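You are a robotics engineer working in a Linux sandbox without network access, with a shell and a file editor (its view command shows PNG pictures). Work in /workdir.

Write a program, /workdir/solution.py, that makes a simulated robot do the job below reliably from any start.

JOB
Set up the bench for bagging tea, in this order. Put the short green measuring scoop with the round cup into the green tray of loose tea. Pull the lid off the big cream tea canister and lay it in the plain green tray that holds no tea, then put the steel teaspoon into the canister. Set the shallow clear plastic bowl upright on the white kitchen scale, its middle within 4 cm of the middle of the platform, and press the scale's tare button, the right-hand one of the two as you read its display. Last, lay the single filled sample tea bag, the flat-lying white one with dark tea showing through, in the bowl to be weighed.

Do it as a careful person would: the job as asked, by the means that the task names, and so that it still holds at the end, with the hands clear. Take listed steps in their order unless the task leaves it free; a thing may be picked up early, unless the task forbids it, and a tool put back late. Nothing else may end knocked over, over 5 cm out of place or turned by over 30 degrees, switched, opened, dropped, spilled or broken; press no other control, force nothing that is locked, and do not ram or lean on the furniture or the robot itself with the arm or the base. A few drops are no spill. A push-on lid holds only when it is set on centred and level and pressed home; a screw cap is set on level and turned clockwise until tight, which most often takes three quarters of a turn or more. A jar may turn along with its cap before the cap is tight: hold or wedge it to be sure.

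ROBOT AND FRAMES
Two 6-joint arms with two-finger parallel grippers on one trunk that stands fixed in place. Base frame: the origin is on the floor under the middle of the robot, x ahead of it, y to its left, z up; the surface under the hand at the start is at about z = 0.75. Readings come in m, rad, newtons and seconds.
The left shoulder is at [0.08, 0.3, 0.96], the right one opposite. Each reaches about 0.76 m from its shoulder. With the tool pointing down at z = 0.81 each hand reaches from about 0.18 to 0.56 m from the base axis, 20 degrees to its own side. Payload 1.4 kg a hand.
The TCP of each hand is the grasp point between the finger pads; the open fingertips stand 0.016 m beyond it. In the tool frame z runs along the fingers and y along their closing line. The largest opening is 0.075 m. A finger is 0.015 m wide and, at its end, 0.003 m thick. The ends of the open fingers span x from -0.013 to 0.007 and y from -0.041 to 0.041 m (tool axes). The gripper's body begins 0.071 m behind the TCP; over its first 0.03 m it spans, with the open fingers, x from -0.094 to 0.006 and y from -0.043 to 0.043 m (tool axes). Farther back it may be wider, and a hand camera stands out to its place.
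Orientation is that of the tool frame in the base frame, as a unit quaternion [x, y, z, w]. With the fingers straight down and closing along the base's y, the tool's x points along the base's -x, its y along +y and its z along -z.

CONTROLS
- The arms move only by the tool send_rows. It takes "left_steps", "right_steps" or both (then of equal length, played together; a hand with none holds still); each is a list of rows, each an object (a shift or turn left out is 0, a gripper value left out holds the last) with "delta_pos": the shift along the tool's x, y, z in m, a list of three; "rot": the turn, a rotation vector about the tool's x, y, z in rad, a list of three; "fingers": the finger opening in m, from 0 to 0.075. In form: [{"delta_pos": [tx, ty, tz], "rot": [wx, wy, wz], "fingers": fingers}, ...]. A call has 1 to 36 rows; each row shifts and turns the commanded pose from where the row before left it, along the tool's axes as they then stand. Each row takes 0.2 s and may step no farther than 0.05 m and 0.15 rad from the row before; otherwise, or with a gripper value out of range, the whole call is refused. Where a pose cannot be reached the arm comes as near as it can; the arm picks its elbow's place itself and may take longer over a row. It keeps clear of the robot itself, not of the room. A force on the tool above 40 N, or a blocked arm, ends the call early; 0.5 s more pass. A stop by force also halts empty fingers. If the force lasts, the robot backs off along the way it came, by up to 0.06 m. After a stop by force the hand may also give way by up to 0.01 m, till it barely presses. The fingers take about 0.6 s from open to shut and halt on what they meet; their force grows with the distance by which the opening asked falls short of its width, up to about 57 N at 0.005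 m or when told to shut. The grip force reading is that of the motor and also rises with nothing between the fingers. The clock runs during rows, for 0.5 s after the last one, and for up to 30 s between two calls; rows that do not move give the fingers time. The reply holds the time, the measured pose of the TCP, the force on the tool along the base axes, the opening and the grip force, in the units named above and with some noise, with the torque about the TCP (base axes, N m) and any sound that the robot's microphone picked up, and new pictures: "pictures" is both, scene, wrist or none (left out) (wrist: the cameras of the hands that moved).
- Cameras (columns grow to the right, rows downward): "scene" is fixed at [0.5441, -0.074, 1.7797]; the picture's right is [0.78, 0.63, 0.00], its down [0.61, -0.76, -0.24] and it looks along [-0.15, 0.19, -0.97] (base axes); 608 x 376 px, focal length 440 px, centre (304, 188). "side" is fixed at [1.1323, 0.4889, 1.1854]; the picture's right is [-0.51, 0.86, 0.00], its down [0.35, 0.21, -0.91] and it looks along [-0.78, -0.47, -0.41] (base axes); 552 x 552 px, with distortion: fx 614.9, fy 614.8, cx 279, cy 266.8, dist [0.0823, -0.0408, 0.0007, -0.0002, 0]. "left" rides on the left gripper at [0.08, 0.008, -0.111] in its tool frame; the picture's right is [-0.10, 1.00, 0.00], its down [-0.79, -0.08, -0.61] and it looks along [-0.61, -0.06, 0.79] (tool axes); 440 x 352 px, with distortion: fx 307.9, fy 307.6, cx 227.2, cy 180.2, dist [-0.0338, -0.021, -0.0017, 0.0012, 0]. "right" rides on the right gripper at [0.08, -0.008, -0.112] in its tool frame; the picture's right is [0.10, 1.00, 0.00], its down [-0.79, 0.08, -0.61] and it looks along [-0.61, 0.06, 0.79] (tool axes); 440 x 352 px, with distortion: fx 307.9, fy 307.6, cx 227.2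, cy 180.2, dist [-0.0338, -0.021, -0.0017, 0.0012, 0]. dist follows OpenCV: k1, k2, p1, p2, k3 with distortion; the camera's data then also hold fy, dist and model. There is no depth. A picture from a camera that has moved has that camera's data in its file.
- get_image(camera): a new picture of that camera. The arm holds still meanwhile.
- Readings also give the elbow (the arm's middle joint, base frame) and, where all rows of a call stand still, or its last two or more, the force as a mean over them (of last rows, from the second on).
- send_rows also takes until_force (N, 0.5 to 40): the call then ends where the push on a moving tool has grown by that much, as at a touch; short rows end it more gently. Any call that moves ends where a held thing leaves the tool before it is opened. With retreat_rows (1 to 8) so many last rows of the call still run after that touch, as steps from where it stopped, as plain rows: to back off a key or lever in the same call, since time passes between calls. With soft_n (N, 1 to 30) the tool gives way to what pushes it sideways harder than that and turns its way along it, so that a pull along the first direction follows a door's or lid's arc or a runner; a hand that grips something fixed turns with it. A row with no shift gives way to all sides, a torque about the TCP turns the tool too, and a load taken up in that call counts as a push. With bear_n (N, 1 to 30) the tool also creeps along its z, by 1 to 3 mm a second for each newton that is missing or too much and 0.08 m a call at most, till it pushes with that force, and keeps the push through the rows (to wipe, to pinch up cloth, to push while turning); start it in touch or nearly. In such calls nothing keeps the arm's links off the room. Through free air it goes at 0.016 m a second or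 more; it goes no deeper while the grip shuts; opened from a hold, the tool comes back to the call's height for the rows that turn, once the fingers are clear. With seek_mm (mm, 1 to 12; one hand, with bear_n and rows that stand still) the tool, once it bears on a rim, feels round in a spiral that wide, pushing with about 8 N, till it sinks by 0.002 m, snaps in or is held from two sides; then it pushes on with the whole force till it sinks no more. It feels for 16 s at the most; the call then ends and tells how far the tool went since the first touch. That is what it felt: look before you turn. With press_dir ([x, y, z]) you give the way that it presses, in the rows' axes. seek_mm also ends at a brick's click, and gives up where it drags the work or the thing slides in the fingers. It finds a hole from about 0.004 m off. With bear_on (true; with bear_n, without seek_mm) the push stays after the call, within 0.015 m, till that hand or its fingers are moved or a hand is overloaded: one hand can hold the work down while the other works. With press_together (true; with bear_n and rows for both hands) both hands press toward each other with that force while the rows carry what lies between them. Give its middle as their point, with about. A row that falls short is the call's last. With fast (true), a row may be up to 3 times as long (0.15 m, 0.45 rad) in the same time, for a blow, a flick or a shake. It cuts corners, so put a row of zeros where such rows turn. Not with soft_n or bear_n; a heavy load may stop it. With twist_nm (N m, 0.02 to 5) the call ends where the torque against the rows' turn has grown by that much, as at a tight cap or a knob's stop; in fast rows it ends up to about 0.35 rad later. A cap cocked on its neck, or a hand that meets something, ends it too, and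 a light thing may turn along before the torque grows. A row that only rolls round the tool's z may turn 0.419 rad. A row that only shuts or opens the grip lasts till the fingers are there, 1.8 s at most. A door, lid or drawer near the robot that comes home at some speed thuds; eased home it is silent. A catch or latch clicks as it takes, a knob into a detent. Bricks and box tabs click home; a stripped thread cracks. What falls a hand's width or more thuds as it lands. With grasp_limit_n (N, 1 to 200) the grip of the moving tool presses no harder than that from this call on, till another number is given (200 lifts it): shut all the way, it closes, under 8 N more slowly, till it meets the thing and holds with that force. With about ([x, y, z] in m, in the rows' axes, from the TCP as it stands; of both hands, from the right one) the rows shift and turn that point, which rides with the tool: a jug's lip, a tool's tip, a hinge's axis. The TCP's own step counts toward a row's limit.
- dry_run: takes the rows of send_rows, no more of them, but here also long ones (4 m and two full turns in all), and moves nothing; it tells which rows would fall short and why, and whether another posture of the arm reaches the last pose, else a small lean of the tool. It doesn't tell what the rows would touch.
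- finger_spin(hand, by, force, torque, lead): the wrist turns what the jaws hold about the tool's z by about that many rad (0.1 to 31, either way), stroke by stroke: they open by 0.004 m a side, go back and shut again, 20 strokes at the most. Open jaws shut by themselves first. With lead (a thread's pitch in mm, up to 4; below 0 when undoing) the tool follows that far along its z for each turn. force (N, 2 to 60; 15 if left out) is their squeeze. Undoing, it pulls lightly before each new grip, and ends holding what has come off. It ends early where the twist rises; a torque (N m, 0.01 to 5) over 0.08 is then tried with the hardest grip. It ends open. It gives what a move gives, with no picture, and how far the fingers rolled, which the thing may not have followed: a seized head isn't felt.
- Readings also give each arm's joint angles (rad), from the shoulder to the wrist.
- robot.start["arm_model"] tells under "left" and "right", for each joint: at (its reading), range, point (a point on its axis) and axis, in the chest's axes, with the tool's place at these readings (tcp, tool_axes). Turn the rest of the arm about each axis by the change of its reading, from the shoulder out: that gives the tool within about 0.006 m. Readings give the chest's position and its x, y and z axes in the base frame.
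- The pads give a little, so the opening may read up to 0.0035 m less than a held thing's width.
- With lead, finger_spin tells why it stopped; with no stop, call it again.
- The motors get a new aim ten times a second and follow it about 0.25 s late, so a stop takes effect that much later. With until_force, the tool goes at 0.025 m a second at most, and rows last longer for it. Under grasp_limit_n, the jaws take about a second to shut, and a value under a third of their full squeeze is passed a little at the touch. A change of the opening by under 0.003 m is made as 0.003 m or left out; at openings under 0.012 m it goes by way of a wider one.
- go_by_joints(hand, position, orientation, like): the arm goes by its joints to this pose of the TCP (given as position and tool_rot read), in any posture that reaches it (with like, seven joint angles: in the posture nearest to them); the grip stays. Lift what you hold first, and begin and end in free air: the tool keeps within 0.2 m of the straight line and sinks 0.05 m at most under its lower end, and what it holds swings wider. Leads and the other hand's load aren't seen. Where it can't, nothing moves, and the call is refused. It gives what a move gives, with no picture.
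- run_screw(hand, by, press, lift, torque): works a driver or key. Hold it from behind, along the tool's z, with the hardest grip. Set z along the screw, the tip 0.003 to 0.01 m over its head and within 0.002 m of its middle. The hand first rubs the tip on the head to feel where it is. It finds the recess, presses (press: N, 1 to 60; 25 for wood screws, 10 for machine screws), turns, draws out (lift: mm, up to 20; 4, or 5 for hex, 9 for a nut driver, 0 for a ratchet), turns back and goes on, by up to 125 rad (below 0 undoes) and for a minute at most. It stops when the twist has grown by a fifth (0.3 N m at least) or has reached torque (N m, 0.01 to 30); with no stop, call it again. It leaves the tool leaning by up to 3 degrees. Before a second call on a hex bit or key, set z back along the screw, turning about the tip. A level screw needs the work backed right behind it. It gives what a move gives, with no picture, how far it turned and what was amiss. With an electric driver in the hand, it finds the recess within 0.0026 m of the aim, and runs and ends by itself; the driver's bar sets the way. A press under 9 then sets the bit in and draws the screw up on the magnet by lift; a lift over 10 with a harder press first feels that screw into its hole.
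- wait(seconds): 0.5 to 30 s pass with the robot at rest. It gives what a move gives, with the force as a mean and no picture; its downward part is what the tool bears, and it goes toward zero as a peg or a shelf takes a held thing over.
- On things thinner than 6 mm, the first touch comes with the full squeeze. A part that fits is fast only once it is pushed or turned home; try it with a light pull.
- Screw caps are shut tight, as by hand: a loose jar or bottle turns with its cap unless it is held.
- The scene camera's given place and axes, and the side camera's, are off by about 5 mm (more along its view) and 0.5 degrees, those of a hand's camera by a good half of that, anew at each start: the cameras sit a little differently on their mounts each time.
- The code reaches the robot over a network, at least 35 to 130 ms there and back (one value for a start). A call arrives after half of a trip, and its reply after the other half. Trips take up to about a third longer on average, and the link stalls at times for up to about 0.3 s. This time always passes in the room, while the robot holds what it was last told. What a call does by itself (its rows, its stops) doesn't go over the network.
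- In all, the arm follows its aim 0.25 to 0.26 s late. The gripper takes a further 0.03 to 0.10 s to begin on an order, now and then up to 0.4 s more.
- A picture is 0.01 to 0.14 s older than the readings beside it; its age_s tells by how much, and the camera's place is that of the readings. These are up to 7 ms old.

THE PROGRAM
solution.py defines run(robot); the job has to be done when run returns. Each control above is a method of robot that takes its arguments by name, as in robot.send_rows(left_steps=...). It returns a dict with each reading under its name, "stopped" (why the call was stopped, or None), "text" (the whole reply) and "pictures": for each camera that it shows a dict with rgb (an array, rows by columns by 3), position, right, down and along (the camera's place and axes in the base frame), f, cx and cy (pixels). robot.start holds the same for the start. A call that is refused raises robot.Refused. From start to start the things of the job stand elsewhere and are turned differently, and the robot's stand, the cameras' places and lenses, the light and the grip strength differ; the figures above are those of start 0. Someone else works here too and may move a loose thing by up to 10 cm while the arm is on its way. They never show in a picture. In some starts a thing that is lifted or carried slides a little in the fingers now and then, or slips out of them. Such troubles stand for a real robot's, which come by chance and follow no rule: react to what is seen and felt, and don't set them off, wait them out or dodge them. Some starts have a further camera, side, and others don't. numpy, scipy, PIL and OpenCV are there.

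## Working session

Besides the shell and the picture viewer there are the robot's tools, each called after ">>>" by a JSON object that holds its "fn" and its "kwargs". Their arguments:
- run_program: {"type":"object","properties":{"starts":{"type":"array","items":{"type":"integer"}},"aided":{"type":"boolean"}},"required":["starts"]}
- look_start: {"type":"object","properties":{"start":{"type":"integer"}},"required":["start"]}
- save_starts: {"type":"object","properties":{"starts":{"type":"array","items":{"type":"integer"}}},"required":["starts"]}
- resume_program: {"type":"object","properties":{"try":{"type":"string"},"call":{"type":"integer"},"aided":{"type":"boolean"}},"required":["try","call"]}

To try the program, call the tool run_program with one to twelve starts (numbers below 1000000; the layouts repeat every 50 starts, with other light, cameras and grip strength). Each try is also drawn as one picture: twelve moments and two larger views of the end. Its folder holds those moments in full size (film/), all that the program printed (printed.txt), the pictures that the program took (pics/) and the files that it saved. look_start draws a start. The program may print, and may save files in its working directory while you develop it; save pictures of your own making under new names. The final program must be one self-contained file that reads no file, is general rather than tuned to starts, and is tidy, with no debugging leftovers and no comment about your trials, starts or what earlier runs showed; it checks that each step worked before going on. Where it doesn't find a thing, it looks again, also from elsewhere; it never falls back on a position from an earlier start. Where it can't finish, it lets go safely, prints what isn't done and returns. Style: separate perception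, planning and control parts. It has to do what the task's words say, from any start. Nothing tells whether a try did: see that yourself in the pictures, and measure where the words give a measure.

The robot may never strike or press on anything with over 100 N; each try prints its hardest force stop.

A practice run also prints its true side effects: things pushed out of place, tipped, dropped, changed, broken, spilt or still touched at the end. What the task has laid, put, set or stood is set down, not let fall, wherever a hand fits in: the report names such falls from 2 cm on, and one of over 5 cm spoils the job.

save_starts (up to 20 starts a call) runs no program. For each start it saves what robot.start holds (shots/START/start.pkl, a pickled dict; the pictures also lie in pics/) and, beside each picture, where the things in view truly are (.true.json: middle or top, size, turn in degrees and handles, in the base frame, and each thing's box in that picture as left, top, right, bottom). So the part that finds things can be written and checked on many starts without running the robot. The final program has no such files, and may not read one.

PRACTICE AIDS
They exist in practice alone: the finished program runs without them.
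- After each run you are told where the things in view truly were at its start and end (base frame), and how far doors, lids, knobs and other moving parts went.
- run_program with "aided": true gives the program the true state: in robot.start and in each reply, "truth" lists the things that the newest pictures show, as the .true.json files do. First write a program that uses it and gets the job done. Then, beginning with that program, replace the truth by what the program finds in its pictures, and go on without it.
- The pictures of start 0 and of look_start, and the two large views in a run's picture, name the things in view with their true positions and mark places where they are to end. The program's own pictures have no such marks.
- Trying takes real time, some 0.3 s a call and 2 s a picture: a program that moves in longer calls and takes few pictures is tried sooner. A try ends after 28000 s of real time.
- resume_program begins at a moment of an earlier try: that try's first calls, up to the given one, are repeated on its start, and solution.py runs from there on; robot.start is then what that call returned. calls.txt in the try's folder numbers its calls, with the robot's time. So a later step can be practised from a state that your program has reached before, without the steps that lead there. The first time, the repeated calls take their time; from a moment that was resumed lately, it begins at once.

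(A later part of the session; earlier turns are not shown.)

```bash
cd /workdir && cat src/30_kin.py src/35_plan.py
```

```text
# =====================================================================================
# Planning
# =====================================================================================

class Kinematics:
    """Closed-form kinematics of one arm: a turning shoulder, three pitch joints and a wrist.

    The hand is truly turned from its reading by wrist_error, given in the axes before the last joint.
    """

    MOVING = [0, 1, 3, 4, 5, 6]

    def __init__(self, model, chest):
        at, points, axes = (np.array(model[key]) for key in ('at', 'point', 'axis'))
        self.limits = np.array(model['range'])[self.MOVING]
        self.base = points[0] + chest
        self.sense = np.sign(axes[0][2])
        plane = np.array([np.cross(axes[1], UP), UP])
        upper, fore = plane @ (points[3] - points[1]), plane @ (points[4] - points[3])
        wrist = points[6] + axes[6] * ((points[5] - points[6]) @ axes[6])
        self.shoulder = plane @ (points[1] - points[0])
        self.links = np.linalg.norm([upper, fore, plane @ (wrist - points[4])], axis=1)
        self.zeros = np.array([np.arctan2(*upper) - at[1], np.arctan2(*fore) - at[1] - at[3], 0.0])
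        self.wrist = np.array(model['tool_axes']) @ (wrist - model['tcp'])
        self.wrist_error = np.zeros(3)
        self.shunned = []     # poses in which something went wrong

    def heading(self, point):
        return bearing(point - self.base)

    def chain(self, joints):
        """Elbow, wrist pitch joint and wrist centre, and the axes of the last pitch link."""
        heading = self.sense * joints[..., 0]
        out = direction(heading)
        angles = np.cumsum(joints[..., 1:4], -1) + self.zeros
        points = [self.base + out * self.shoulder[0] + UP * self.shoulder[1]]
        for i, length in enumerate(self.links):
            angle = angles[..., i, None]
            points.append(points[-1] + length * (out * np.sin(angle) + UP * np.cos(angle)))
        return *points[1:], turn('z', heading) @ turn('y', angles[..., 2])

    def forward(self, joints):
        *_, centre, link = self.chain(joints)
        axes = link @ turn('x', self.sense * (joints[..., 4] - np.pi / 2)) @ turn('z', self.sense * joints[..., 5])
        return centre - apply(axes, self.wrist), axes

    def inverse(self, place, axes):
        """Joint angles, and how much room (about in rad; below 0: out of reach) they leave."""
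        centre = place + apply(axes, self.wrist) - self.base
        heading = bearing(centre)
        local = turn('z', -heading) @ axes
        x, z = local[..., 0], local[..., 2]
        pitch = np.arctan2(z[..., 0], z[..., 2]) % (2 * np.pi)
        x_unrolled = turn('y', pitch)[..., 0]
        roll = np.arctan2((x * np.cross(z, x_unrolled)).sum(-1), (x * x_unrolled).sum(-1))
        upper, fore, last = self.links
        out = np.hypot(centre[..., 0], centre[..., 1]) - self.shoulder[0] - last * np.sin(pitch)
        up = centre[..., 2] - self.shoulder[1] - last * np.cos(pitch)
        span, line = np.hypot(out, up), np.arctan2(out, up)
        first = line - np.arccos(np.clip((upper ** 2 + span ** 2 - fore ** 2) / (2 * upper * span), -1, 1))
        second = line + np.arccos(np.clip((fore ** 2 + span ** 2 - upper ** 2) / (2 * fore * span), -1, 1))
        first, second = first - self.zeros[0], second - self.zeros[1]
        joints = np.stack([self.sense * heading, first, second - first, pitch - second,
                           np.pi / 2 - self.sense * np.arcsin(np.clip(z[..., 1], -1, 1)), self.sense * roll], -1)
        room = np.minimum(joints - self.limits[:, 0], self.limits[:, 1] - joints).min(-1)
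        return joints, np.minimum(room, 10 * (upper + fore - span))

    def roll(self, place, axes):
        return turn('z', self.sense * self.inverse(place, axes)[0][..., 5])

    def misreading(self, place, axes):
        roll = self.roll(place, axes)
        return transposed(roll) @ rotation(self.wrist_error) @ roll

    def as_true(self, place, read_axes):
        return read_axes @ self.misreading(place, read_axes)

    def as_read(self, place, true_axes):
        return true_axes @ transposed(self.misreading(place, true_axes))

    def room(self, place, true_axes):
        return self.inverse(place, self.as_read(place, true_axes))[1]


# ----- Keeping clear -----------------------------------------------------------------

CAMERA = np.array([0.080, 0.0, -0.111])
CAMERA_SLANT = np.radians(37.6)


def hand_balls(opening):
    """Balls (x, y, z and radius in the tool frame) round the hand; the last two are its fingertips."""
    balls = [(0.086, 0.0, -0.118, 0.022), (0.05, 0.0, -0.122, 0.008), (0.02, 0.0, -0.125, 0.008),
             (-0.044, 0.0, -0.115, 0.032), (-0.044, 0.0, -0.165, 0.032)]
    balls += [(x, y, -0.083, 0.012) for x in (-0.084, -0.044, -0.004) for y in (-0.033, 0.0, 0.033)]
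    finger = [(0.004, -0.02, 0.004), (0.002, -0.04, 0.007), (0.0, -0.06, 0.011), (-0.025, -0.014, 0.003),
              (-0.036, -0.033, 0.005), (-0.047, -0.05, 0.007), (-0.07, -0.064, 0.008), (-0.086, -0.066, 0.009),
              (0.0, 0.008, 0.003)]
    balls += [(x, side * (opening / 2 + radius), z, radius) for x, z, radius in finger for side in (-1, 1)]
    return np.array(balls)


def box_outline_distance(local, half):
    beyond = np.abs(local[..., :2]) - half
    return np.linalg.norm(np.maximum(beyond, 0), axis=-1) + np.minimum(beyond.max(-1), 0)


def solid_distance(outside, above):
    """Distance to an upright solid, from how far a point lies outside its side and above its top."""
    return np.hypot(np.maximum(outside, 0), np.maximum(above, 0)) + np.minimum(np.maximum(outside, above), 0)


def body_distance(kinematics, points):
    """Distance from points to the robot's trunk, which rises in two steps, and to the arm's own shoulder."""
    x, z, radial = points[..., 0], points[..., 2], np.linalg.norm((points - kinematics.base)[..., :2], axis=-1)
    return np.min([solid_distance(x - 0.172, z - 0.88), solid_distance(x - 0.11, z - 0.98), solid_distance(radial - 0.09, z - 1.04)], 0)


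def thing_distance(thing, points):
    """Distance from points to an upright solid or wall that stands in for the thing."""
    local = thing.local(points)
    radial = np.hypot(local[..., 0], local[..., 1])
    if thing.kind in ('tea tray', 'plain tray'):
        outside, height = np.abs(box_outline_distance(local, TRAY_HALF) + 0.008) - 0.008, TRAY_HEIGHT
    elif thing.kind == 'basket':
        outside, height = box_outline_distance(local, BASKET_HALF), BASKET_HEIGHT
    elif thing.kind == 'clutter':
        outside, height = box_outline_distance(local, CLUTTER_HALF), CLUTTER_HEIGHT
    elif thing.kind in ('scale', 'scale front'):
        outside, height = np.hypot((local[..., 0] + 0.023) * 0.78, local[..., 1]) - 0.068, PLATFORM_HEIGHT
    elif thing.kind == 'open canister':
        outside, height = np.abs(radial - CAN_RADIUS + 0.002) - 0.002, CAN_HEIGHT
    elif thing.kind == 'bowl':
        outside, height = np.abs(radial - BOWL_RADIUS + 0.006) - 0.006, BOWL_HEIGHT
    elif thing.kind == 'canister':
        outside, height = radial - LID_RADIUS, np.where(radial < 0.035, 0.133, 0.11)
    else:
        radius, height = {'lid': (0.05, 0.04), 'scoop': (SCOOP_RADIUS, SCOOP_HEIGHT), 'bag': (0.04, 0.016),
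                          'spoon': (0.01, 0.01)}[thing.kind]
        outside = radial - radius
    return solid_distance(outside, local[..., 2] - height)


def clearance(kinematics, place, axes, opening, obstacles, load=None):
    """The least gap that the hand, wrist, forearm and any load (tool-frame points) leave to what is round them."""
    elbow, pitch_joint, centre, link = kinematics.chain(kinematics.inverse(place, axes)[0])
    balls = hand_balls(opening)
    if load is not None:
        balls = np.r_[np.c_[load, np.zeros(len(load))], balls]
    arm = np.stack([centre + 0.065 * link[..., 0], pitch_joint, 0.7 * pitch_joint + 0.3 * elbow], -2)
    points = np.concatenate([arm, place[..., None, :] + balls[:, :3] @ transposed(axes)], -2)
    above_table = points[..., 2] - TABLE_Z
    above_table[..., -2:] = np.inf
    gaps = np.min([above_table, body_distance(kinematics, points)] + [thing_distance(thing, points) for thing in obstacles], 0)
    return (gaps - np.r_[0.04, 0.045, 0.035, balls[:, 3]]).min(-1)


def merit(kinematics, places, axes, opening, obstacles, rise):
    """0 for poses with ample room and clearance, less for tight ones, minus infinity for unusable ones."""
    room = np.minimum(kinematics.room(places, axes), kinematics.room(places + rise * UP, axes))
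    usable = room > 0.08
    gap = np.zeros(len(room))
    gap[usable] = clearance(kinematics, places[usable], axes[usable], opening, obstacles)
    value = -2 * np.maximum(0.3 - room, 0) - 40 * np.maximum(0.014 - gap, 0)
    for place, shunned_axes in kinematics.shunned:
        unlike = np.linalg.norm(places - place, axis=1) / 0.2 + np.linalg.norm(axes - shunned_axes, axis=(1, 2))
        value -= 0.3 * np.maximum(1 - unlike, 0)
    return np.where(usable & (gap > 0), value, -np.inf)


def ceiling(kinematics, place, axes):
    """The height to which the hand can rise straight from this pose as read."""
    places = place + np.arange(0, 0.3, 0.005)[:, None] * UP
    room = kinematics.inverse(places, axes)[1]
    return places[np.r_[room[1:] < min(room[0], 0.1), True].argmax(), 2]


def plan_route(kinematics, start, goal, opening, obstacles, lowest, load=None):
    """Poses as read: straight up from the start, then a swing of the joints to above the goal, no higher than needed.

    Where the hand can't rise far enough at either end, the shoulder lifts it in between.
    """
    ceilings = [ceiling(kinematics, *end) for end in (start, goal)]
    arch = np.minimum(1.5 * np.sin(np.linspace(0, np.pi, 40)), 1)
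    best, best_gap = None, -np.inf
    for level in lowest + np.arange(0, 0.26, 0.012):
        ends = [(np.r_[place[:2], np.clip(level, place[2], top)], axes) for (place, axes), top in zip((start, goal), ceilings)]
        joints = np.linspace(*(kinematics.inverse(*end)[0] for end in ends), 40)
        joints[:, 1] -= arch * 2 * max(level - min(ceilings), 0)
        places, axes = kinematics.forward(joints)
        places[[0, -1]], axes[[0, -1]] = zip(*ends)
        gap = clearance(kinematics, places, axes, opening, obstacles, load).min()
        if gap > best_gap + 0.001:
            best, best_gap = (places, axes), gap
        if gap > 0.022:
            break
    routed(best, best_gap)
    return best


# ----- Where to look from ------------------------------------------------------------

def share_in_view(places, axes, points):
    """For poses of the hand: the share of the points that its camera sees past the fingers."""
    local = ((points - places[:, None]) @ axes - CAMERA) @ turn('y', -CAMERA_SLANT)
    across, up = (local[..., i] / np.maximum(local[..., 2], 1e-3) for i in (1, 0))
    return ((np.abs(across) < 0.58) & (up < 0.48) & ((up > 0.16) | ((np.abs(across) < 0.2) & (up > -0.2)))).mean(1)


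def plan_look(kinematics, points, obstacles, like=None):
    """A pose well above the bench from which the camera sees the points, turned like the given axes if it can be."""
    middle = points.mean(0)
    swing, pitch, roll = grid(np.radians([-25, 0, 25]), np.radians(np.arange(-20, 41, 10)), np.radians(np.arange(-135, 136, 45)))
    turns = tool_axes(kinematics.heading(middle) + swing, pitch, roll)
    if like is not None:
        turns = np.r_[turns, like[None]]
    chosen, slant, distance = grid(np.arange(len(turns)), np.radians([18, 24, 30, 36]), np.arange(0.2, 0.46, 0.04))
    axes, rays = turns[chosen], turn('y', -slant)[..., 2]
    places = middle - apply(axes, CAMERA + distance[:, None] * rays)
    liking = 3 * share_in_view(places, axes, points) - 1.5 * distance - 1.5 * np.maximum(apply(axes, rays)[:, 2] + 0.8, 0)
    liking -= 0.4 * np.linalg.norm(rotation_vector(axes @ (TOOL_DOWN if like is None else like).T), axis=1) ** 1.5 / 2
    liking[(places[:, 2] < SAFE_LEVEL) | (np.abs(places[:, 1]) > 0.42)] = -np.inf
    liking += merit(kinematics, places, axes, OPEN, obstacles, 0.0)
    best = liking.argmax()
    return liking[best], places[best], axes[best]


# ----- How to take and where to put each thing ---------------------------------------

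@dataclass
class Grasps:
    """Ways to take a thing: where the fingers meet it, the tool's axes, and how well each is liked."""
    contacts: np.ndarray
    axes: np.ndarray
    liking: np.ndarray
    seated: np.ndarray = None     # axes that would take it untilted, where the grip tilts it


@dataclass
class Rests:
    """Ways to put a thing down: the spot under its anchor, its axes, and how well each is liked."""
    spots: np.ndarray
    axes: np.ndarray
    liking: np.ndarray


@dataclass
class Handling:
    grasps: callable
    pad: np.ndarray        # the point between the fingers that meets the thing, in the tool frame
    body: np.ndarray       # points round the thing, in its frame
    opening: float         # on the way in and out
    widths: tuple          # the opening reads between these while the thing is held
    hover: float           # how far above the grasp the last look is taken
    entry: float           # from how far above it is lowered into its place
    shut: float = 0.0
    squeeze: float = 200
    flat: bool = False     # it is taken with the fingertips on the table
    sink: float = 0.01     # how far below the planned height it is lowered at most
    snug: float = 0.0      # how far it is slid toward its lower side before it is let go
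    anchor: tuple = (0.0, 0.0, 0.0)


@dataclass
class Hold:
    """A pose in which a hand takes a thing, in the thing's frame, and the thing's pose in that hand."""
    local_place: np.ndarray
    local_axes: np.ndarray
    thing_place: np.ndarray
    thing_axes: np.ndarray

    def pose(self, thing):
        return thing.point(self.local_place), turn('z', thing.yaw) @ self.local_axes

    def in_hand(self, points):
        return self.thing_place + points @ self.thing_axes.T


def rim_pinches(thing, heading, radius, height, wall_slope):
    """One finger inside a cup and one outside, on the side toward the shoulder."""
    swing, pitch, roll, lean = grid(np.radians(np.arange(-60, 61, 15)), np.radians(np.arange(18, 51, 4)),
                                    np.radians([-90, 90]), np.radians([-22, -12, -2]))
    liking = -0.25 * np.abs(swing) - np.abs(pitch - wall_slope) - 0.5 * np.abs(lean + np.radians(12))
    return Grasps(thing.place + height * UP - radius * direction(heading + swing),
                  tool_axes(heading + swing, pitch, roll, lean), liking, tool_axes(heading + swing, wall_slope, roll, lean))


def scoop_grasps(scoop, heading):
    grasps = rim_pinches(scoop, heading, 0.0215, 0.013, np.radians(18))
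    from_handle = np.abs(bearing(scoop.local(grasps.contacts)))
    grasps.liking -= 3 * np.maximum(np.radians(62) - from_handle, 0)
    return grasps


def bowl_grasps(bowl, heading):
    return rim_pinches(bowl, heading, 0.072, 0.021, np.radians(22))


def knob_grasps(lid, heading):
    swing, pitch, roll = grid(np.radians([-20, 0, 20]), np.radians(np.arange(0, 41, 5)), np.radians([-90, -45, 0, 45, 90]))
    liking = -0.25 * np.abs(swing) - 0.3 * np.abs(pitch - np.radians(15)) - 0.2 * np.abs(roll)
    return Grasps(np.tile(lid.place + KNOB_HEIGHT * UP, (len(roll), 1)), tool_axes(heading + swing, pitch, roll), liking)


def across_grasps(thing, alongs, pitches, tilts):
    """The fingers close across a flat thing's length, their tips on the table, at the first of the alongs if they can."""
    along, reverse, pitch, tilt = grid(alongs, [0, np.pi], np.radians(pitches), np.radians(tilts))
    axes = turn('z', thing.yaw + reverse) @ turn('x', tilt) @ tool_axes(0.0, pitch)
    liking = -0.4 * np.abs(pitch - np.radians(5)) - 1.5 * np.abs(tilt) - 10 * np.abs(along - alongs[0])
    return Grasps(thing.point(along[:, None] * [1, 0, 0]), axes, liking)


def spoon_grasps(spoon, heading):
    return across_grasps(spoon, [-0.036, -0.046], np.arange(-40, 41, 5), [-16, -8, 0, 8, 16])


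def bag_grasps(bag, heading):
    return across_grasps(bag, [-0.020], np.arange(-20, 41, 5), [0])


HANDLING = {
    'scoop': Handling(scoop_grasps, np.array([0, 0, 0.014]),
                      np.r_[ring(0.018, 0.0, 8), ring(SCOOP_RADIUS, SCOOP_HEIGHT, 8), [[SCOOP_HANDLE, 0, SCOOP_HEIGHT]]],
                      opening=0.024, widths=(0.0012, 0.012), hover=0.05, entry=0.06, squeeze=15),
    'lid': Handling(knob_grasps, np.array([-0.002, 0, 0.009]), ring(LID_RADIUS, 0.0, 24),
                    opening=0.046, widths=(0.012, 0.027), hover=0.04, entry=0.07, snug=0.012),
    'spoon': Handling(spoon_grasps, np.array([0.001, 0, 0.016]), path([(-0.07, 0, 0.003), (0.072, 0, 0.005)], 0.01),
                      opening=0.026, widths=(0.0007, 0.014), hover=0.045, entry=0.11, squeeze=30, flat=True,
                      sink=0.014, anchor=(0.07, 0, 0.005)),
    'bowl': Handling(bowl_grasps, np.array([0, 0, 0.014]), np.r_[ring(0.047, 0.0, 12), ring(BOWL_RADIUS, BOWL_HEIGHT, 16)],
                     opening=0.030, widths=(0.0012, 0.014), hover=0.05, entry=0.04, squeeze=20),
    'bag': Handling(bag_grasps, np.array([0.003, 0, 0.016]), frame(BAG_HALF - 0.008, 0.0, 0.02),
                    opening=OPEN, widths=(0.03, 0.06), hover=0.03, entry=0.05, shut=0.038, flat=True, sink=-0.004),
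}


def upright_rests(spots, spot_liking, most_tilt):
    """Any turn about z on any of the spots, tilted no more than this."""
    tilts = np.r_[[[0, 0, 0]], *(ring(tilt, count=8) for tilt in np.radians([most_tilt / 2, most_tilt]))]
    spot, yaw, tilt = grid(np.arange(len(spots)), np.radians(np.arange(0, 360, 12)), np.arange(len(tilts)))
    liking = spot_liking[spot] - 1.5 * np.linalg.norm(tilts[tilt], axis=1)
    return Rests(spots[spot], rotation(tilts[tilt]) @ turn('z', yaw), liking)


TEA_SPOTS = np.array([(x, 0, TEA_DEPTH) for x in (-0.075, -0.06, -0.04, 0.04, 0.06, 0.075)])


def scoop_rests(tea_tray, bare):
    """On the tea, where it is bare."""
    return upright_rests(tea_tray.point(TEA_SPOTS), 2 * (bare - bare.max()), 16)


def lid_rests(tray):
    """The lid is wider than the tray's floor, so it is laid with one edge on the floor and one against the wall."""
    along, side, nod, yaw = grid([-0.045, -0.02, 0.0, 0.02, 0.045], [-1, 1], np.radians([-8, -4, 0, 4, 8]),
                                 np.radians(np.arange(0, 360, 12)))
    axes = turn('z', tray.yaw) @ turn('y', nod) @ turn('x', side * np.radians(30)) @ turn('z', yaw)
    spots = tray.point(np.c_[along, side * 0.010, np.full(len(side), TRAY_FLOOR)])
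    return Rests(spots, axes, -1.5 * np.abs(nod) - 2 * np.abs(along))


def spoon_rests(canister):
    """Its head in the tea, as deep as the hand gets it, and its handle slanting up to just inside the rim."""
    height, slant, toward, spin = grid([0.01, 0.02], np.radians([20, 28, 36]), *[np.radians(np.arange(0, 360, 15))] * 2)
    axes = turn('z', toward) @ turn('y', np.pi / 2 - slant) @ turn('x', spin)
    past_middle = np.maximum((CAN_HEIGHT + 0.01 - height) * np.tan(slant) - 0.044, 0.0)
    return Rests(canister.place + height[:, None] * UP + past_middle[:, None] * direction(toward), axes,
                 -0.5 * np.abs(slant - np.radians(28)) - 20 * (height - 0.01))


def bowl_rests(scale, neighbours):
    """Near the platform's middle, where it leaves the buttons free and touches none of the neighbours."""
    offsets = np.c_[(*grid([0.004, 0.01], np.arange(-0.016, 0.017, 0.004), [PLATFORM_HEIGHT]),)]
    spots = scale.point(offsets)
    rims = spots[:, None] + ring(BOWL_RADIUS, BOWL_HEIGHT - 0.012)
    gaps = np.min([np.full(len(spots), 0.015)] + [thing_distance(thing, rims).min(1) for thing in neighbours], 0)
    best = np.argmax(gaps - 0.3 * np.linalg.norm(offsets[:, :2] - [0.01, 0], axis=1))
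    return upright_rests(spots[[best]], np.zeros(1), 10)


def bag_rests(bowl):
    return upright_rests(bowl.point([[0, 0, 0.005]]), np.zeros(1), 12)


def plan_release(kinematics, handling, hold, rests, obstacles):
    """The best pose of the hand for putting down what it holds, with its merit."""
    axes = rests.axes @ hold.thing_axes.T
    origins = rests.spots - apply(rests.axes, handling.anchor)
    origins[:, 2] = rests.spots[:, 2] - (rests.axes[:, 2] @ handling.body.T).min(1)
    places = origins - apply(axes, hold.thing_place)
    value = rests.liking - 0.03 * np.linalg.norm(rotation_vector(axes @ TOOL_DOWN), axis=1)
    value += merit(kinematics, places, axes, handling.opening, obstacles, 0.09)
    best = value.argmax()
    return value[best], places[best], axes[best]


def plan_hold(kinematics, thing, rests, obstacles):
    """The best way for this arm to take the thing so that it can also put it down, with its merit."""
    handling = HANDLING[thing.kind]
    grasps = handling.grasps(thing, kinematics.heading(thing.place))
    places = grasps.contacts - grasps.axes @ handling.pad
    values = grasps.liking + merit(kinematics, places, grasps.axes, handling.opening, obstacles, 0.08)
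    seated = grasps.axes if grasps.seated is None else grasps.seated
    best, best_value = None, -np.inf
    for i in np.argsort(-values)[:40]:
        if values[i] <= best_value:
            break
        hold = Hold(thing.local(places[i]), turn('z', -thing.yaw) @ grasps.axes[i],
                    handling.pad + (thing.place - grasps.contacts[i]) @ seated[i], seated[i].T @ turn('z', thing.yaw))
        value = values[i] + plan_release(kinematics, handling, hold, rests, obstacles)[0]
        if value > best_value:
            best, best_value = hold, value
    return best_value, best


PRESSING_TIP = np.array([0.003, 0.0, 0.0155])


def plan_press(kinematics, scale, obstacles):
    """The pose, in the scale's frame, in which the shut fingers touch the tare button, with its merit."""
    button = scale.point(TARE_BUTTON)
    swing, pitch, roll = grid(np.radians(np.arange(-30, 31, 15)), np.radians(np.arange(0, 41, 5)), np.radians(np.arange(-90, 91, 15)))
    axes = tool_axes(kinematics.heading(button) + swing, pitch, roll)
    places = button - axes @ PRESSING_TIP
    values = merit(kinematics, places, axes, 0.0, obstacles, 0.08) - 0.3 * pitch - 0.2 * np.abs(swing) - 0.1 * np.abs(roll)
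    values -= 1.5 * np.maximum((axes @ turn('y', -CAMERA_SLANT))[:, 2, 2] + 0.6, 0)     # the camera looks down steeply enough
    values -= 0.3 * level_distance(button, kinematics.base)
    best = values.argmax()
    return values[best], Hold(scale.local(places[best]), turn('z', -scale.yaw) @ axes[best], None, None)
```

```bash
cd /workdir && cat dev/harness.py dev/truth.py tools/ed.py; ls runs | tail -30; ls runs/018_start34
```

```text
# ---------------- development harness ----------------
import builtins, pickle, traceback, time
np.set_printoptions(precision=1,suppress=True,linewidth=220)
_out=open('out.txt','w'); LOG=[]; TRUTH={}; STATE={'n':0,'clock':0}
def dprint(*a): builtins.print(f"[{STATE['n']}|{STATE['clock']:.0f}s]",*a,file=_out,flush=True)
def print(*a): builtins.print(*a); dprint('PRINT',*a)
def mm(v): return np.round(np.asarray(v)*1000).astype(int)
WATCH=('measuring scoop','tea tray','stock canister','spare tray','teaspoon','weighing bowl','scale platform','sample tea bag','lid','pink basket'); LASTPOS={}
class Spy:
    def __init__(s,r): s.r=r; s.start=r.start; s.Refused=r.Refused; s.seen(r.start)
    def seen(s,rep):
        for t in rep.get('truth') or []:
            n=t['name']; c=np.array(t.get('centre',t.get('top'))); TRUTH[n]=t; FIRST.setdefault(n,c)
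            if n in WATCH:
                if n in LASTPOS and np.linalg.norm(c-LASTPOS[n])>0.006 and n!=TNAME.get(STATE.get('held')):
                    dprint('MOVED',n,mm(LASTPOS[n]),'->',mm(c),'tilt',t.get('tilt'),'hands',*(mm(rep[k+'_position']) for k in('left','right') if k+'_position' in rep)); LASTPOS[n]=c
                elif n not in LASTPOS or n==TNAME.get(STATE.get('held')): LASTPOS[n]=c
        STATE['clock']=rep.get('clock',STATE['clock'])
        txt=rep.get('text','')
        for l in txt.split('\n'):
            if 'sound' in l.lower() or 'heard' in l.lower(): dprint('SOUND',l)
        if 'click' in txt: STATE['click']=1
        for l in txt.split('\n'):
            if 'out of reach' in l: dprint('SHORT',l)
        if rep.get('stopped'): dprint('STOPPED',rep['stopped'])
        STATE['last']=rep
        return rep
    def __getattr__(s,n):
        def call(**k):
            STATE['n']+=1
            return s.seen(getattr(s.r,n)(**k))
        return call
TNAME={'scoop':'measuring scoop','canister':'lid','lid':'lid','spoon':'teaspoon','bowl':'weighing bowl','bag':'sample tea bag','tare':'tare button'}
def tstr(kind):
    if TNAME.get(kind) not in [t['name'] for t in STATE['last'].get('truth') or []]: return ''
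    t=TRUTH.get(TNAME.get(kind))
    return '' if not t else f"T{mm(t.get('centre',t.get('top')))} yaw{t.get('yaw',0):.0f} tilt{t.get('tilt',0)} z{mm(t['foot_top_z']) if 'foot_top_z' in t else ''}"
def desc(k,p,A):
    q=k.inverse(p,A)[0]; return 'pit%.0f lat%.0f roll%.0f rm%.2f'%(np.degrees(np.pi-q[1:4].sum()),np.degrees(q[4]-np.pi/2),np.degrees(q[5]),k.room(p,A))
def snap(a,tag,cam=None):
    cam=cam or a.side; r=a.robot.get_image(camera=cam)
    LOG.append(dict(tag=tag,cam=cam,side=a.side,pic=r['pictures'][cam],p=a.place.copy(),R=a.read_axes.copy(),opening=a.opening,truth=r.get('truth'),eps=a.kinematics.wrist_error.copy(),mount=a.camera.mount.copy(),load=a.load))
SNAP=('over',)
def judged(what,score,where): dprint('   JUDGE',what,'%.3f'%score,mm(where) if np.ndim(where) else where)
STEPS=[]
def routed(route,gap):
    if gap<0.012: dprint('   ROUTE gap %.0f'%(1000*gap),mm(route[0][0]),mm(route[0][20]),mm(route[0][-1]))
_likeness=likeness
def likeness(a,b,t):
    r=_likeness(a,b,t)
    if r<0.85: dprint('   like#%d'%(len(LOG)-1),t.kind,'%.2f'%r)
    return r
def verdict(spy):
    spy.get_image(camera='scene'); T=TRUTH; W=true_things(T); C=lambda n: np.array(T[n].get('centre',T[n].get('top'))); bad=[]
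    def inside(n,tray,z): l=W[tray].local(C(n)); return abs(l[0])<0.13 and abs(l[1])<0.06 and l[2]<z
    if not inside('measuring scoop','tea tray',0.06): bad.append('scoop')
    if not inside('lid','plain tray',0.075): bad.append('lid')
    if not(level_distance(C('teaspoon'),C('stock canister'))<0.05 and T['teaspoon']['foot_top_z'][0]<0.82 and C('teaspoon')[2]>0.78): bad.append('spoon')
    d=level_distance(C('weighing bowl'),C('scale platform'))
    if not(d<0.04 and T['weighing bowl'].get('tilt',0)<6 and C('weighing bowl')[2]>0.79): bad.append('bowl')
    if not STATE.get('click'): bad.append('tare')
    if not(level_distance(C('sample tea bag'),C('weighing bowl'))<0.045 and C('sample tea bag')[2]>0.78): bad.append('bag')
    shifts={n:int(1000*level_distance(C(n),FIRST[n])) for n in('tea tray','spare tray','stock canister','scale platform','pink basket') if n in FIRST}
    dprint('VERDICT','FAILED %s'%bad if bad else 'ok','bowl %.0f'%(1000*d),'scoop tilt',T['measuring scoop'].get('tilt'),'bag %.0f'%(1000*level_distance(C('sample tea bag'),C('weighing bowl'))),'shifts',{k:v for k,v in shifts.items() if v>3})
FIRST={}
def stepped(arm,place,press): STEPS.append('%d/%d/%.0f'%(1000*(arm.place[2]-place[2]),1000*press,arm.force[2]))
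def note(tag,kind,arm,value,place,axes):
    if tag in('lifted','release','over','down','left'): kind=STATE.get('held') or kind
    if STEPS and tag in('at','down','touch'): dprint('    steps z/press/f',' '.join(STEPS)); STEPS.clear()
    if tag in('hold','release'): dprint(tag,kind,arm.side,'%.2f'%value,mm(place),desc(arm.kinematics,place,axes)); return
    if tag=='at': STATE['held']=kind
    if tag=='left': STATE['held']=None
    if tag in SNAP: snap(arm,f'{kind} {tag}')
    dprint(' ',tag,kind,'err',mm(arm.place-place),'deg',np.degrees(rotation_vector(arm.axes@axes.T)),'lead',mm(arm.aim_place-arm.place),'f',arm.force,'open %.1f'%(arm.opening*1000),arm.reply[arm.side+'_gripper_force'],tstr(kind))
_look=Arm.look
def look(a):
    eps=a.kinematics.wrist_error.copy(); cov=a.camera.wrist_covariance.copy(); v=_look(a)
    LOG.append(dict(tag='look',cam=a.side,side=a.side,pic=a.reply['pictures'][a.side],p=a.place.copy(),R=a.read_axes.copy(),opening=a.opening,truth=a.reply.get('truth'),eps=eps,cov=cov,mount=a.camera.mount.copy(),load=a.load))
    STATE['arm']=a
    return v
Arm.look=look
_scene=Bench.scene_view
def scene_view(b):
    v=_scene(b); r=STATE['last']; LOG.append(dict(tag='scene',cam='scene',pic=r['pictures']['scene'],truth=r.get('truth'),clear=np.packbits(v.clear>0.5))); STATE['arm']=None
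    return v
Bench.scene_view=scene_view
def report(g,guess,span,trusted,sure,t0,how):
    try: W=true_things(TRUTH)
    except Exception: W={}
    L=LOOKS[guess.kind]
    t=W.get({'open canister':'canister','scale front':'scale'}.get(guess.kind,guess.kind)); a=STATE.get('arm')
    LOG[-1].setdefault('sights',[]).append((guess.kind,guess.place,guess.yaw,span,trusted,g.thing.place.copy(),g.thing.yaw,g.twist,g.quality))
    LOG[-1]['tag']=f'{how} {guess.kind} {g.quality:.2f}' if a else 'scene'
    dprint(f"   {how}#{len(LOG)-1} {a.side[0] if a else 'S'} {guess.kind} q{g.quality:.2f}{'' if g.quality>=sure else ' FAIL'}",mm(g.thing.place),'yaw%.0f'%np.degrees(g.thing.yaw),
           *(('err',mm(g.thing.place-t.place),'%.0f'%np.degrees(wrap(2*(g.thing.yaw-t.yaw))/2) if L.period else '') if t else ()),*(('tw',np.degrees(g.twist)) if a else ()))
_measure=measure; SEEN=[]
def measure(*a,**k):
    r=_measure(*a,**k); SEEN.append(r[0]); return r
_sight=sight
def sight(view,guess,span,trusted=False):
    SEEN.clear(); r=_sight(view,guess,span,trusted)
    report(max(SEEN,key=lambda s:s.quality),guess,span,trusted,LOOKS[guess.kind].sure,0,'see'); return r
_confirm=confirm
def confirm(view,thing):
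    SEEN.clear(); r=_confirm(view,thing)
    report(SEEN[-1],thing,0.016,True,0 if r else 9,0,'conf'); return r
_run=run
def run(robot):
    try:
        spy=Spy(robot); _run(spy)
        if TRUTH: verdict(spy)
    except Exception: dprint(traceback.format_exc()); raise
    finally: pickle.dump(LOG,open('log.pkl','wb'))
def true_things(T):
    """the truth list as Things"""
    if isinstance(T,list): T={t['name']:t for t in T}
    out={}
    def foot(n,z=None):
        t=T[n]; c=np.array(t.get('centre',t.get('top')),float); c[2]=t['foot_top_z'][0] if z is None else z; return c
    Y=lambda n,o=0: wrap(np.radians(T[n]['yaw']+o))
    if 'tea tray' in T:
        out['tea tray']=Thing('tea tray',foot('tea tray'),Y('tea tray',90))
    if 'spare tray' in T: out['plain tray']=Thing('plain tray',foot('spare tray',0.75),Y('spare tray',90))
    if 'measuring scoop' in T:
        y=Y('measuring scoop'); out['scoop']=Thing('scoop',foot('measuring scoop')-0.0118*direction(y),y)
    if 'stock canister' in T: out['canister']=Thing('canister',foot('stock canister'))
    if 'lid' in T: out['lid']=Thing('lid',foot('lid'))
    if 'teaspoon' in T: out['spoon']=Thing('spoon',foot('teaspoon'),Y('teaspoon'))
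    if 'weighing bowl' in T: out['bowl']=Thing('bowl',foot('weighing bowl'))
    if 'scale platform' in T:
        p=foot('scale platform',0.75); y=np.radians(-15)
        if 'tare button' in T: y=bearing(p-T['tare button']['centre'])-np.arctan2(0.0105,0.09)
        out['scale']=Thing('scale',p,y)
    if "foot_top_z" in T.get("sample tea bag",{}): out['bag']=Thing('bag',foot('sample tea bag',0.75),Y('sample tea bag',90))
    if 'pink basket' in T: out['basket']=Thing('basket',foot('pink basket'),Y('pink basket',90))
    elif 'tea tray' in T: out['basket']=Thing('basket',foot('tea tray')+[-0.055,-0.332,0],np.radians(-1))
    return out
def sub(f,a,b,n=1):
    s=open(f).read(); assert s.count(a)>=1,(f,a); assert n==0 or s.count(a)==n,(f,a,s.count(a)); open(f,'w').write(s.replace(a,b))
def cut(f,a,b,new):
    """replace from a up to (not including) b"""
    s=open(f).read(); i=s.index(a); j=s.index(b,i); open(f,'w').write(s[:i]+new+s[j:])
H,V,K,P,C,B,J=('/workdir/src/'+n for n in('10_head.py','20_vision.py','30_kin.py','35_plan.py','40_control.py','45_bench.py','50_job.py'))
015_start11
015_start13
015_start14
015_start15
015_start16
015_start17
015_start18
015_start20
015_start21
016_start22
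016_start23
016_start24
016_start25
016_start26
016_start27
016_start28
016_start29
016_start30
016_start31
017_start24
018_start24
018_start32
018_start33
018_start34
018_start35
018_start36
018_start37
018_start38
018_start39
018_start50
calls.txt
film
film.png
log.pkl
out.txt
pics
printed.txt
solution.py
```

```bash
cd /workdir && tail -32 runs/018_start34/out.txt | cut -c1-210; echo; grep -hE "JUDGE bowl|VERDICT" runs/01[68]*/out.txt | cut -c1-120 | paste - - | awk '{$1="";print}' | cut -c1-150
```

```text
[190|220s]    see#29 r bowl q1.04 [591 -90 787] yaw0 err [-2  7  5]  tw [0.2 0.2 0.2]
[190|220s]    JUDGE bowl 0.019 [14 13 34]
[194|227s]    see#31 r scale front q1.02 [ 573 -106  750] yaw-15 err [-6  8  0] 0 tw [0.1 0.  0.3]
[194|227s] hold tare right -0.25 [483 -91 789] pit0 lat0 roll-55 rm0.58
[198|231s]    conf#32 r scale front q0.93 [ 573 -104  750] yaw-15 err [-6 10  0] -0 tw [ 0.1 -0.1 -0. ]
[201|233s]    conf#33 r scale front q0.95 [ 573 -102  749] yaw-15 err [-6 12 -1] -0 tw [ 0.1 -0.1 -0.1]
[205|237s]     steps z/press/f 14/0/1 9/0/2 4/-1/2
[205|237s]   touch tare err [-2 -1  0] deg [-0.3  0.5 -0.2] lead [ 0  0 -5] f [-8.4 -5.9  0.9] open 0.0 38.5 T[ 489 -101  772] yaw0 tilt0 z
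[206|238s]   press tare err [-1 -1  0] deg [-0.3  0.5 -0.2] lead [-1  0 -9] f [3.4 1.8 2.9] open 0.0 38.7 T[ 489 -101  772] yaw0 tilt0 z
[207|239s] SOUND heard: click
[207|239s]   press tare err [-1 -1 -2] deg [-0.3  0.5 -0.2] lead [ -1   0 -11] f [-2.8 -1.8  2.9] open 0.0 38.8 T[ 490 -101  771] yaw0 tilt0 z
[208|239s]   pressed tare err [-1 -1 -2] deg [-0.4  0.4 -0.4] lead [ -1   0 -17] f [-2.2 -2.2  4.8] open 0.0 38.7 T[ 490 -101  771] yaw0 tilt0 z
[213|247s]    see#34 S bowl q0.87 [596 -80 781] yaw0 err [ 3 17 -1] 
[215|250s]    see#35 r bowl q1.06 [590 -88 786] yaw0 err [-3  9  4]  tw [ 0.1  0.1 -0.1]
[217|253s]    see#36 r bag q1.20 [ 387 -245  752] yaw0 err [-3  5  2] 0 tw [ 0.1 -0.   0.3]
[217|253s] hold bag right -0.37 [ 363 -245  767] pit25 lat5 roll10 rm0.50
[221|257s]    conf#37 r bag q0.97 [ 388 -246  757] yaw0 err [-2  4  7] 0 tw [-0.  -0.1  0. ]
[233|267s]     steps z/press/f 19/0/2 15/0/3 10/0/2 6/0/2 2/0/4 2/3/9 1/6/10 0/9/19 0/12/25
[233|267s]   at bag err [1 0 2] deg [-0.1 -0.9 -0.3] lead [-3  0 -7] f [-2.2 -0.5  8.7] open 75.0 0.1 T[ 390 -250  757] yaw-90 tilt93 z[746 768]
[234|268s]   shut bag err [2 0 2] deg [-0.1 -1.2 -0.3] lead [-4  0 -7] f [-3.7 -0.8  8.7] open 38.4 2.5 T[ 390 -251  772] yaw0 tilt0 z
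[236|270s] STOPPED stopped in row 3 (right hand): the held thing left the tool; the commanded pose is now the measured one
[239|273s]   lifted bag err [0 0 0] deg [0. 0. 0.] lead [5 0 3] f [ 0.6 -0.7 -4.3] open 38.0 0.2 T[ 383 -252  808] yaw0 tilt0 z
[239|273s] release bag right -0.23 [566 -88 807] pit23 lat10 roll22 rm0.60
[243|278s]   over bag err [ 1 -1 58] deg [ 0.4 -0.5  0.2] lead [-1  1 -8] f [ 0.8 -0.2  2. ] open 38.0 0.6 T[ 592 -100  861] yaw0 tilt0 z
[250|283s]     steps z/press/f 15/0/1 9/-1/1 6/0/1
[250|283s]   down bag err [0 0 4] deg [ 0.1 -0.1 -0.1] lead [-1 -2 -9] f [0.4 0.2 2.3] open 38.0 0.1 T[590 -97 807] yaw0 tilt0 z
[251|283s] MOVED weighing bowl [593 -97 801] -> [592 -86 801] tilt 0 hands [ 222  501 1000] [566 -88 811]
[253|288s]   left bag err [ 1  0 63] deg [-0.  -0.2 -0.3] lead [ 2  0 11] f [ 4.4  1.5 -1.8] open 75.0 0.2 T[595 -92 794] yaw0 tilt0 z
[257|292s]    see#40 r bowl q1.04 [589 -79 787] yaw0 err [-3  8  5]  tw [-0.1  0.1 -0.2]
[257|292s]    JUDGE bag 0.690 413
[258|294s] PRINT The bench is set up.
[259|294s] VERDICT ok bowl 30 scoop tilt 5 bag 6 shifts {}

 JUDGE bowl 0.018 [13 12 33] [237|289s] VERDICT ok bowl 16 scoop tilt 6 bag 5 shifts {}
 JUDGE bowl 0.019 [ 7 18 31] [251|296s] VERDICT ok bowl 16 scoop tilt 16 bag 4 shifts {}
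 JUDGE bowl 0.020 [11 17 31] [288|361s] VERDICT FAILED ['bag'] bowl 18 scoop tilt 5 bag 383 shifts {}
 JUDGE bowl 0.023 [13 20 31] [257|282s] VERDICT ok bowl 23 scoop tilt 7 bag 2 shifts {}
 JUDGE bowl 0.024 [18 16 35] [250|283s] VERDICT ok bowl 22 scoop tilt 7 bag 4 shifts {}
 JUDGE bowl 0.018 [ 8 16 31] [249|295s] VERDICT ok bowl 16 scoop tilt 4 bag 4 shifts {}
 JUDGE bowl 0.022 [20 11 30] [248|274s] VERDICT ok bowl 20 scoop tilt 8 bag 6 shifts {}
 JUDGE bowl 0.017 [ 8 15 30] [255|288s] VERDICT ok bowl 16 scoop tilt 4 bag 3 shifts {'pink basket': 5}
 JUDGE bowl 0.016 [12 10 32] [237|275s] VERDICT ok bowl 15 scoop tilt 15 bag 6 shifts {}
 JUDGE bowl 0.017 [11 13 31] [257|286s] VERDICT ok bowl 17 scoop tilt 6 bag 4 shifts {}
 JUDGE bowl 0.021 [11 17 32] [247|291s] VERDICT ok bowl 18 scoop tilt 7 bag 5 shifts {}
 JUDGE bowl 0.026 [19 18 33] [240|288s] VERDICT ok bowl 26 scoop tilt 9 bag 3 shifts {}
 JUDGE bowl 0.020 [10 17 33] [244|274s] VERDICT ok bowl 19 scoop tilt 4 bag 4 shifts {}
 JUDGE bowl 0.019 [14 13 34] [259|294s] VERDICT ok bowl 30 scoop tilt 5 bag 6 shifts {}
 JUDGE bowl 0.017 [13 11 30] [260|293s] VERDICT ok bowl 17 scoop tilt 8 bag 6 shifts {}
 JUDGE bowl 0.020 [12 16 32] [247|294s] VERDICT ok bowl 20 scoop tilt 3 bag 4 shifts {}
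 JUDGE bowl 0.018 [ 2 18 30] [244|278s] VERDICT ok bowl 15 scoop tilt 10 bag 5 shifts {}
 JUDGE bowl 0.026 [20 16 31] [246|296s] VERDICT ok bowl 24 scoop tilt 10 bag 4 shifts {}
 JUDGE bowl 0.024 [18 15 32] [246|267s] VERDICT ok bowl 21 scoop tilt 6 bag 5 shifts {}
 JUDGE bowl 0.020 [ 4 20 26] [242|283s] VERDICT ok bowl 13 scoop tilt 4 bag 8 shifts {}
```

```bash
cd /workdir && grep -hE "SOUND" runs/01[4568]*/out.txt | sed 's/^\[[^]]*\] //' | sort | uniq -c | sort -rn | head; grep -hE "lifted (canister|lid)" runs/01[568]*/out.txt | cut -c1-200 | head -40
```

```text
     46 SOUND heard: pop
     36 SOUND heard: click
      6 SOUND heard: snap
[67|76s]   lifted canister err [0 0 0] deg [0. 0. 0.] lead [ 6  0 11] f [-4.2 -0.5 -4.4] open 20.3 50.1 T[466 270 885] yaw-90 tilt0 z[863 908]
[65|78s]   lifted canister err [0 0 0] deg [0. 0. 0.] lead [ 5 -2  7] f [ 2.2 -0.7 -2.4] open 20.0 52.1 T[347 218 884] yaw171 tilt1 z[861 907]
[66|78s]   lifted canister err [0 0 0] deg [0. 0. 0.] lead [ 4 -1 10] f [ 0.3  0.4 -3.4] open 19.9 51.0 T[442 236 885] yaw-89 tilt0 z[863 908]
[63|76s]   lifted canister err [0 0 0] deg [0. 0. 0.] lead [ 4 -1  9] f [ 4.9 -1.9 -1.8] open 20.4 49.7 T[410 208 885] yaw97 tilt1 z[861 908]
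[65|79s]   lifted canister err [0 0 0] deg [0. 0. 0.] lead [ 5 -2  9] f [ 0.7  0.1 -5.5] open 19.9 56.9 T[394 177 883] yaw97 tilt1 z[860 906]
[66|79s]   lifted canister err [0 0 0] deg [0. 0. 0.] lead [4 0 7] f [-0.1  0.4 -3.2] open 20.6 51.7 T[368 221 887] yaw-90 tilt1 z[864 910]
[66|75s]   lifted canister err [0 0 0] deg [0. 0. 0.] lead [ 5 -1  8] f [-0.8 -0.4 -3.9] open 20.3 53.9 T[390 267 885] yaw80 tilt1 z[862 908]
[61|76s]   lifted canister err [0 0 0] deg [0. 0. 0.] lead [ 5 -1  9] f [-0.4  1.6 -3.4] open 20.1 57.0 T[365 172 884] yaw-90 tilt1 z[861 908]
[71|86s]   lifted canister err [0 0 0] deg [0. 0. 0.] lead [ 5  0 11] f [ 0.2  1.3 -2.7] open 20.5 51.4 T[453 168 885] yaw-77 tilt1 z[861 908]
[68|83s]   lifted canister err [0 0 0] deg [0. 0. 0.] lead [5 0 8] f [ 5.3 -0.2 -1. ] open 20.0 52.8 T[447 268 886] yaw22 tilt1 z[863 909]
[63|79s]   lifted canister err [0 0 0] deg [0. 0. 0.] lead [ 4 -2  8] f [ 0.1 -0.5 -4.2] open 20.5 51.7 T[355 181 885] yaw-168 tilt1 z[862 908]
[64|81s]   lifted canister err [0 0 0] deg [0. 0. 0.] lead [ 4 -2  9] f [-0.3 -0.8 -3.2] open 19.5 59.2 T[432 173 884] yaw-3 tilt1 z[861 907]
[66|81s]   lifted canister err [0 0 0] deg [0. 0. 0.] lead [5 0 9] f [ 0.   0.4 -3.8] open 19.8 58.7 T[415 220 884] yaw-90 tilt1 z[861 907]
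[74|84s]   lifted canister err [0 0 0] deg [0. 0. 0.] lead [5 1 7] f [-1.6 -0.6 -3.7] open 19.9 57.9 T[416 270 886] yaw-90 tilt1 z[863 909]
[64|76s]   lifted canister err [0 0 0] deg [0. 0. 0.] lead [ 4 -3  8] f [-0.4  0.6 -2.9] open 20.2 59.3 T[388 169 884] yaw95 tilt1 z[861 908]
[66|82s]   lifted canister err [0 0 0] deg [0. 0. 0.] lead [ 5 -1  9] f [ 1.6  0.1 -4.9] open 20.4 55.2 T[395 212 884] yaw-98 tilt1 z[861 907]
[63|74s]   lifted canister err [0 0 0] deg [0. 0. 0.] lead [ 5 -1 10] f [ 0.   0.8 -4. ] open 20.0 51.2 T[395 230 882] yaw74 tilt1 z[859 905]
[64|76s]   lifted canister err [0 0 0] deg [0. 0. 0.] lead [4 0 8] f [ 0.3 -0.9 -2.1] open 20.3 53.4 T[384 240 886] yaw2 tilt1 z[863 910]
[68|79s]   lifted canister err [0 0 0] deg [0. 0. 0.] lead [4 0 7] f [-0.7  0.3 -4.9] open 20.4 59.5 T[352 259 886] yaw3 tilt1 z[864 909]
[67|77s]   lifted canister err [0 0 0] deg [0. 0. 0.] lead [ 5 -2  6] f [-0.7  0.3 -0.8] open 19.9 60.4 T[401 258 890] yaw-177 tilt0 z[868 912]
[64|79s]   lifted canister err [0 0 0] deg [0. 0. 0.] lead [ 3 -1  9] f [-1.2 -0.3 -6.3] open 19.8 58.7 T[417 220 884] yaw-90 tilt1 z[861 907]
[63|81s]   lifted canister err [0 0 0] deg [0. 0. 0.] lead [ 4 -1  7] f [-0.1  0.4 -3.8] open 20.5 52.4 T[403 178 886] yaw-175 tilt1 z[863 909]
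[65|76s]   lifted canister err [0 0 0] deg [0. 0. 0.] lead [ 5 -2  7] f [ 0.2 -0.2 -3.5] open 20.2 53.4 T[345 180 886] yaw-19 tilt1 z[863 908]
[76|90s]   lifted canister err [0 0 0] deg [0. 0. 0.] lead [ 6 -3 10] f [ 0.4  0.1 -3.7] open 19.8 57.5 T[412 212 884] yaw2 tilt1 z[861 907]
[71|83s]   lifted canister err [0 0 0] deg [0. 0. 0.] lead [ 4 -1 12] f [-3.6 -0.1 -4.4] open 20.6 58.9 T[452 269 884] yaw106 tilt1 z[861 908]
[62|79s]   lifted canister err [0 0 0] deg [0. 0. 0.] lead [ 3 -1  8] f [ 0.4  0.3 -3.6] open 20.1 50.9 T[351 179 885] yaw-87 tilt1 z[862 908]
[67|78s]   lifted canister err [0 0 0] deg [0. 0. 0.] lead [ 3 -2  6] f [-1.5 -0.5 -4.8] open 20.4 59.1 T[393 261 886] yaw-172 tilt1 z[863 909]
[65|81s]   lifted canister err [0 0 0] deg [0. 0. 0.] lead [ 4 -2  9] f [ 0.1 -1.2 -3.8] open 20.4 60.4 T[356 168 885] yaw-167 tilt1 z[862 908]
[65|77s]   lifted canister err [0 0 0] deg [0. 0. 0.] lead [ 5 -1  6] f [ 1.6 -0.4 -0.5] open 20.5 51.4 T[400 224 888] yaw172 tilt0 z[866 911]
[66|78s]   lifted canister err [0 0 0] deg [0. 0. 0.] lead [ 3 -2  8] f [ 3.6 -1.1 -1.9] open 20.0 57.4 T[398 269 885] yaw165 tilt1 z[862 908]
```

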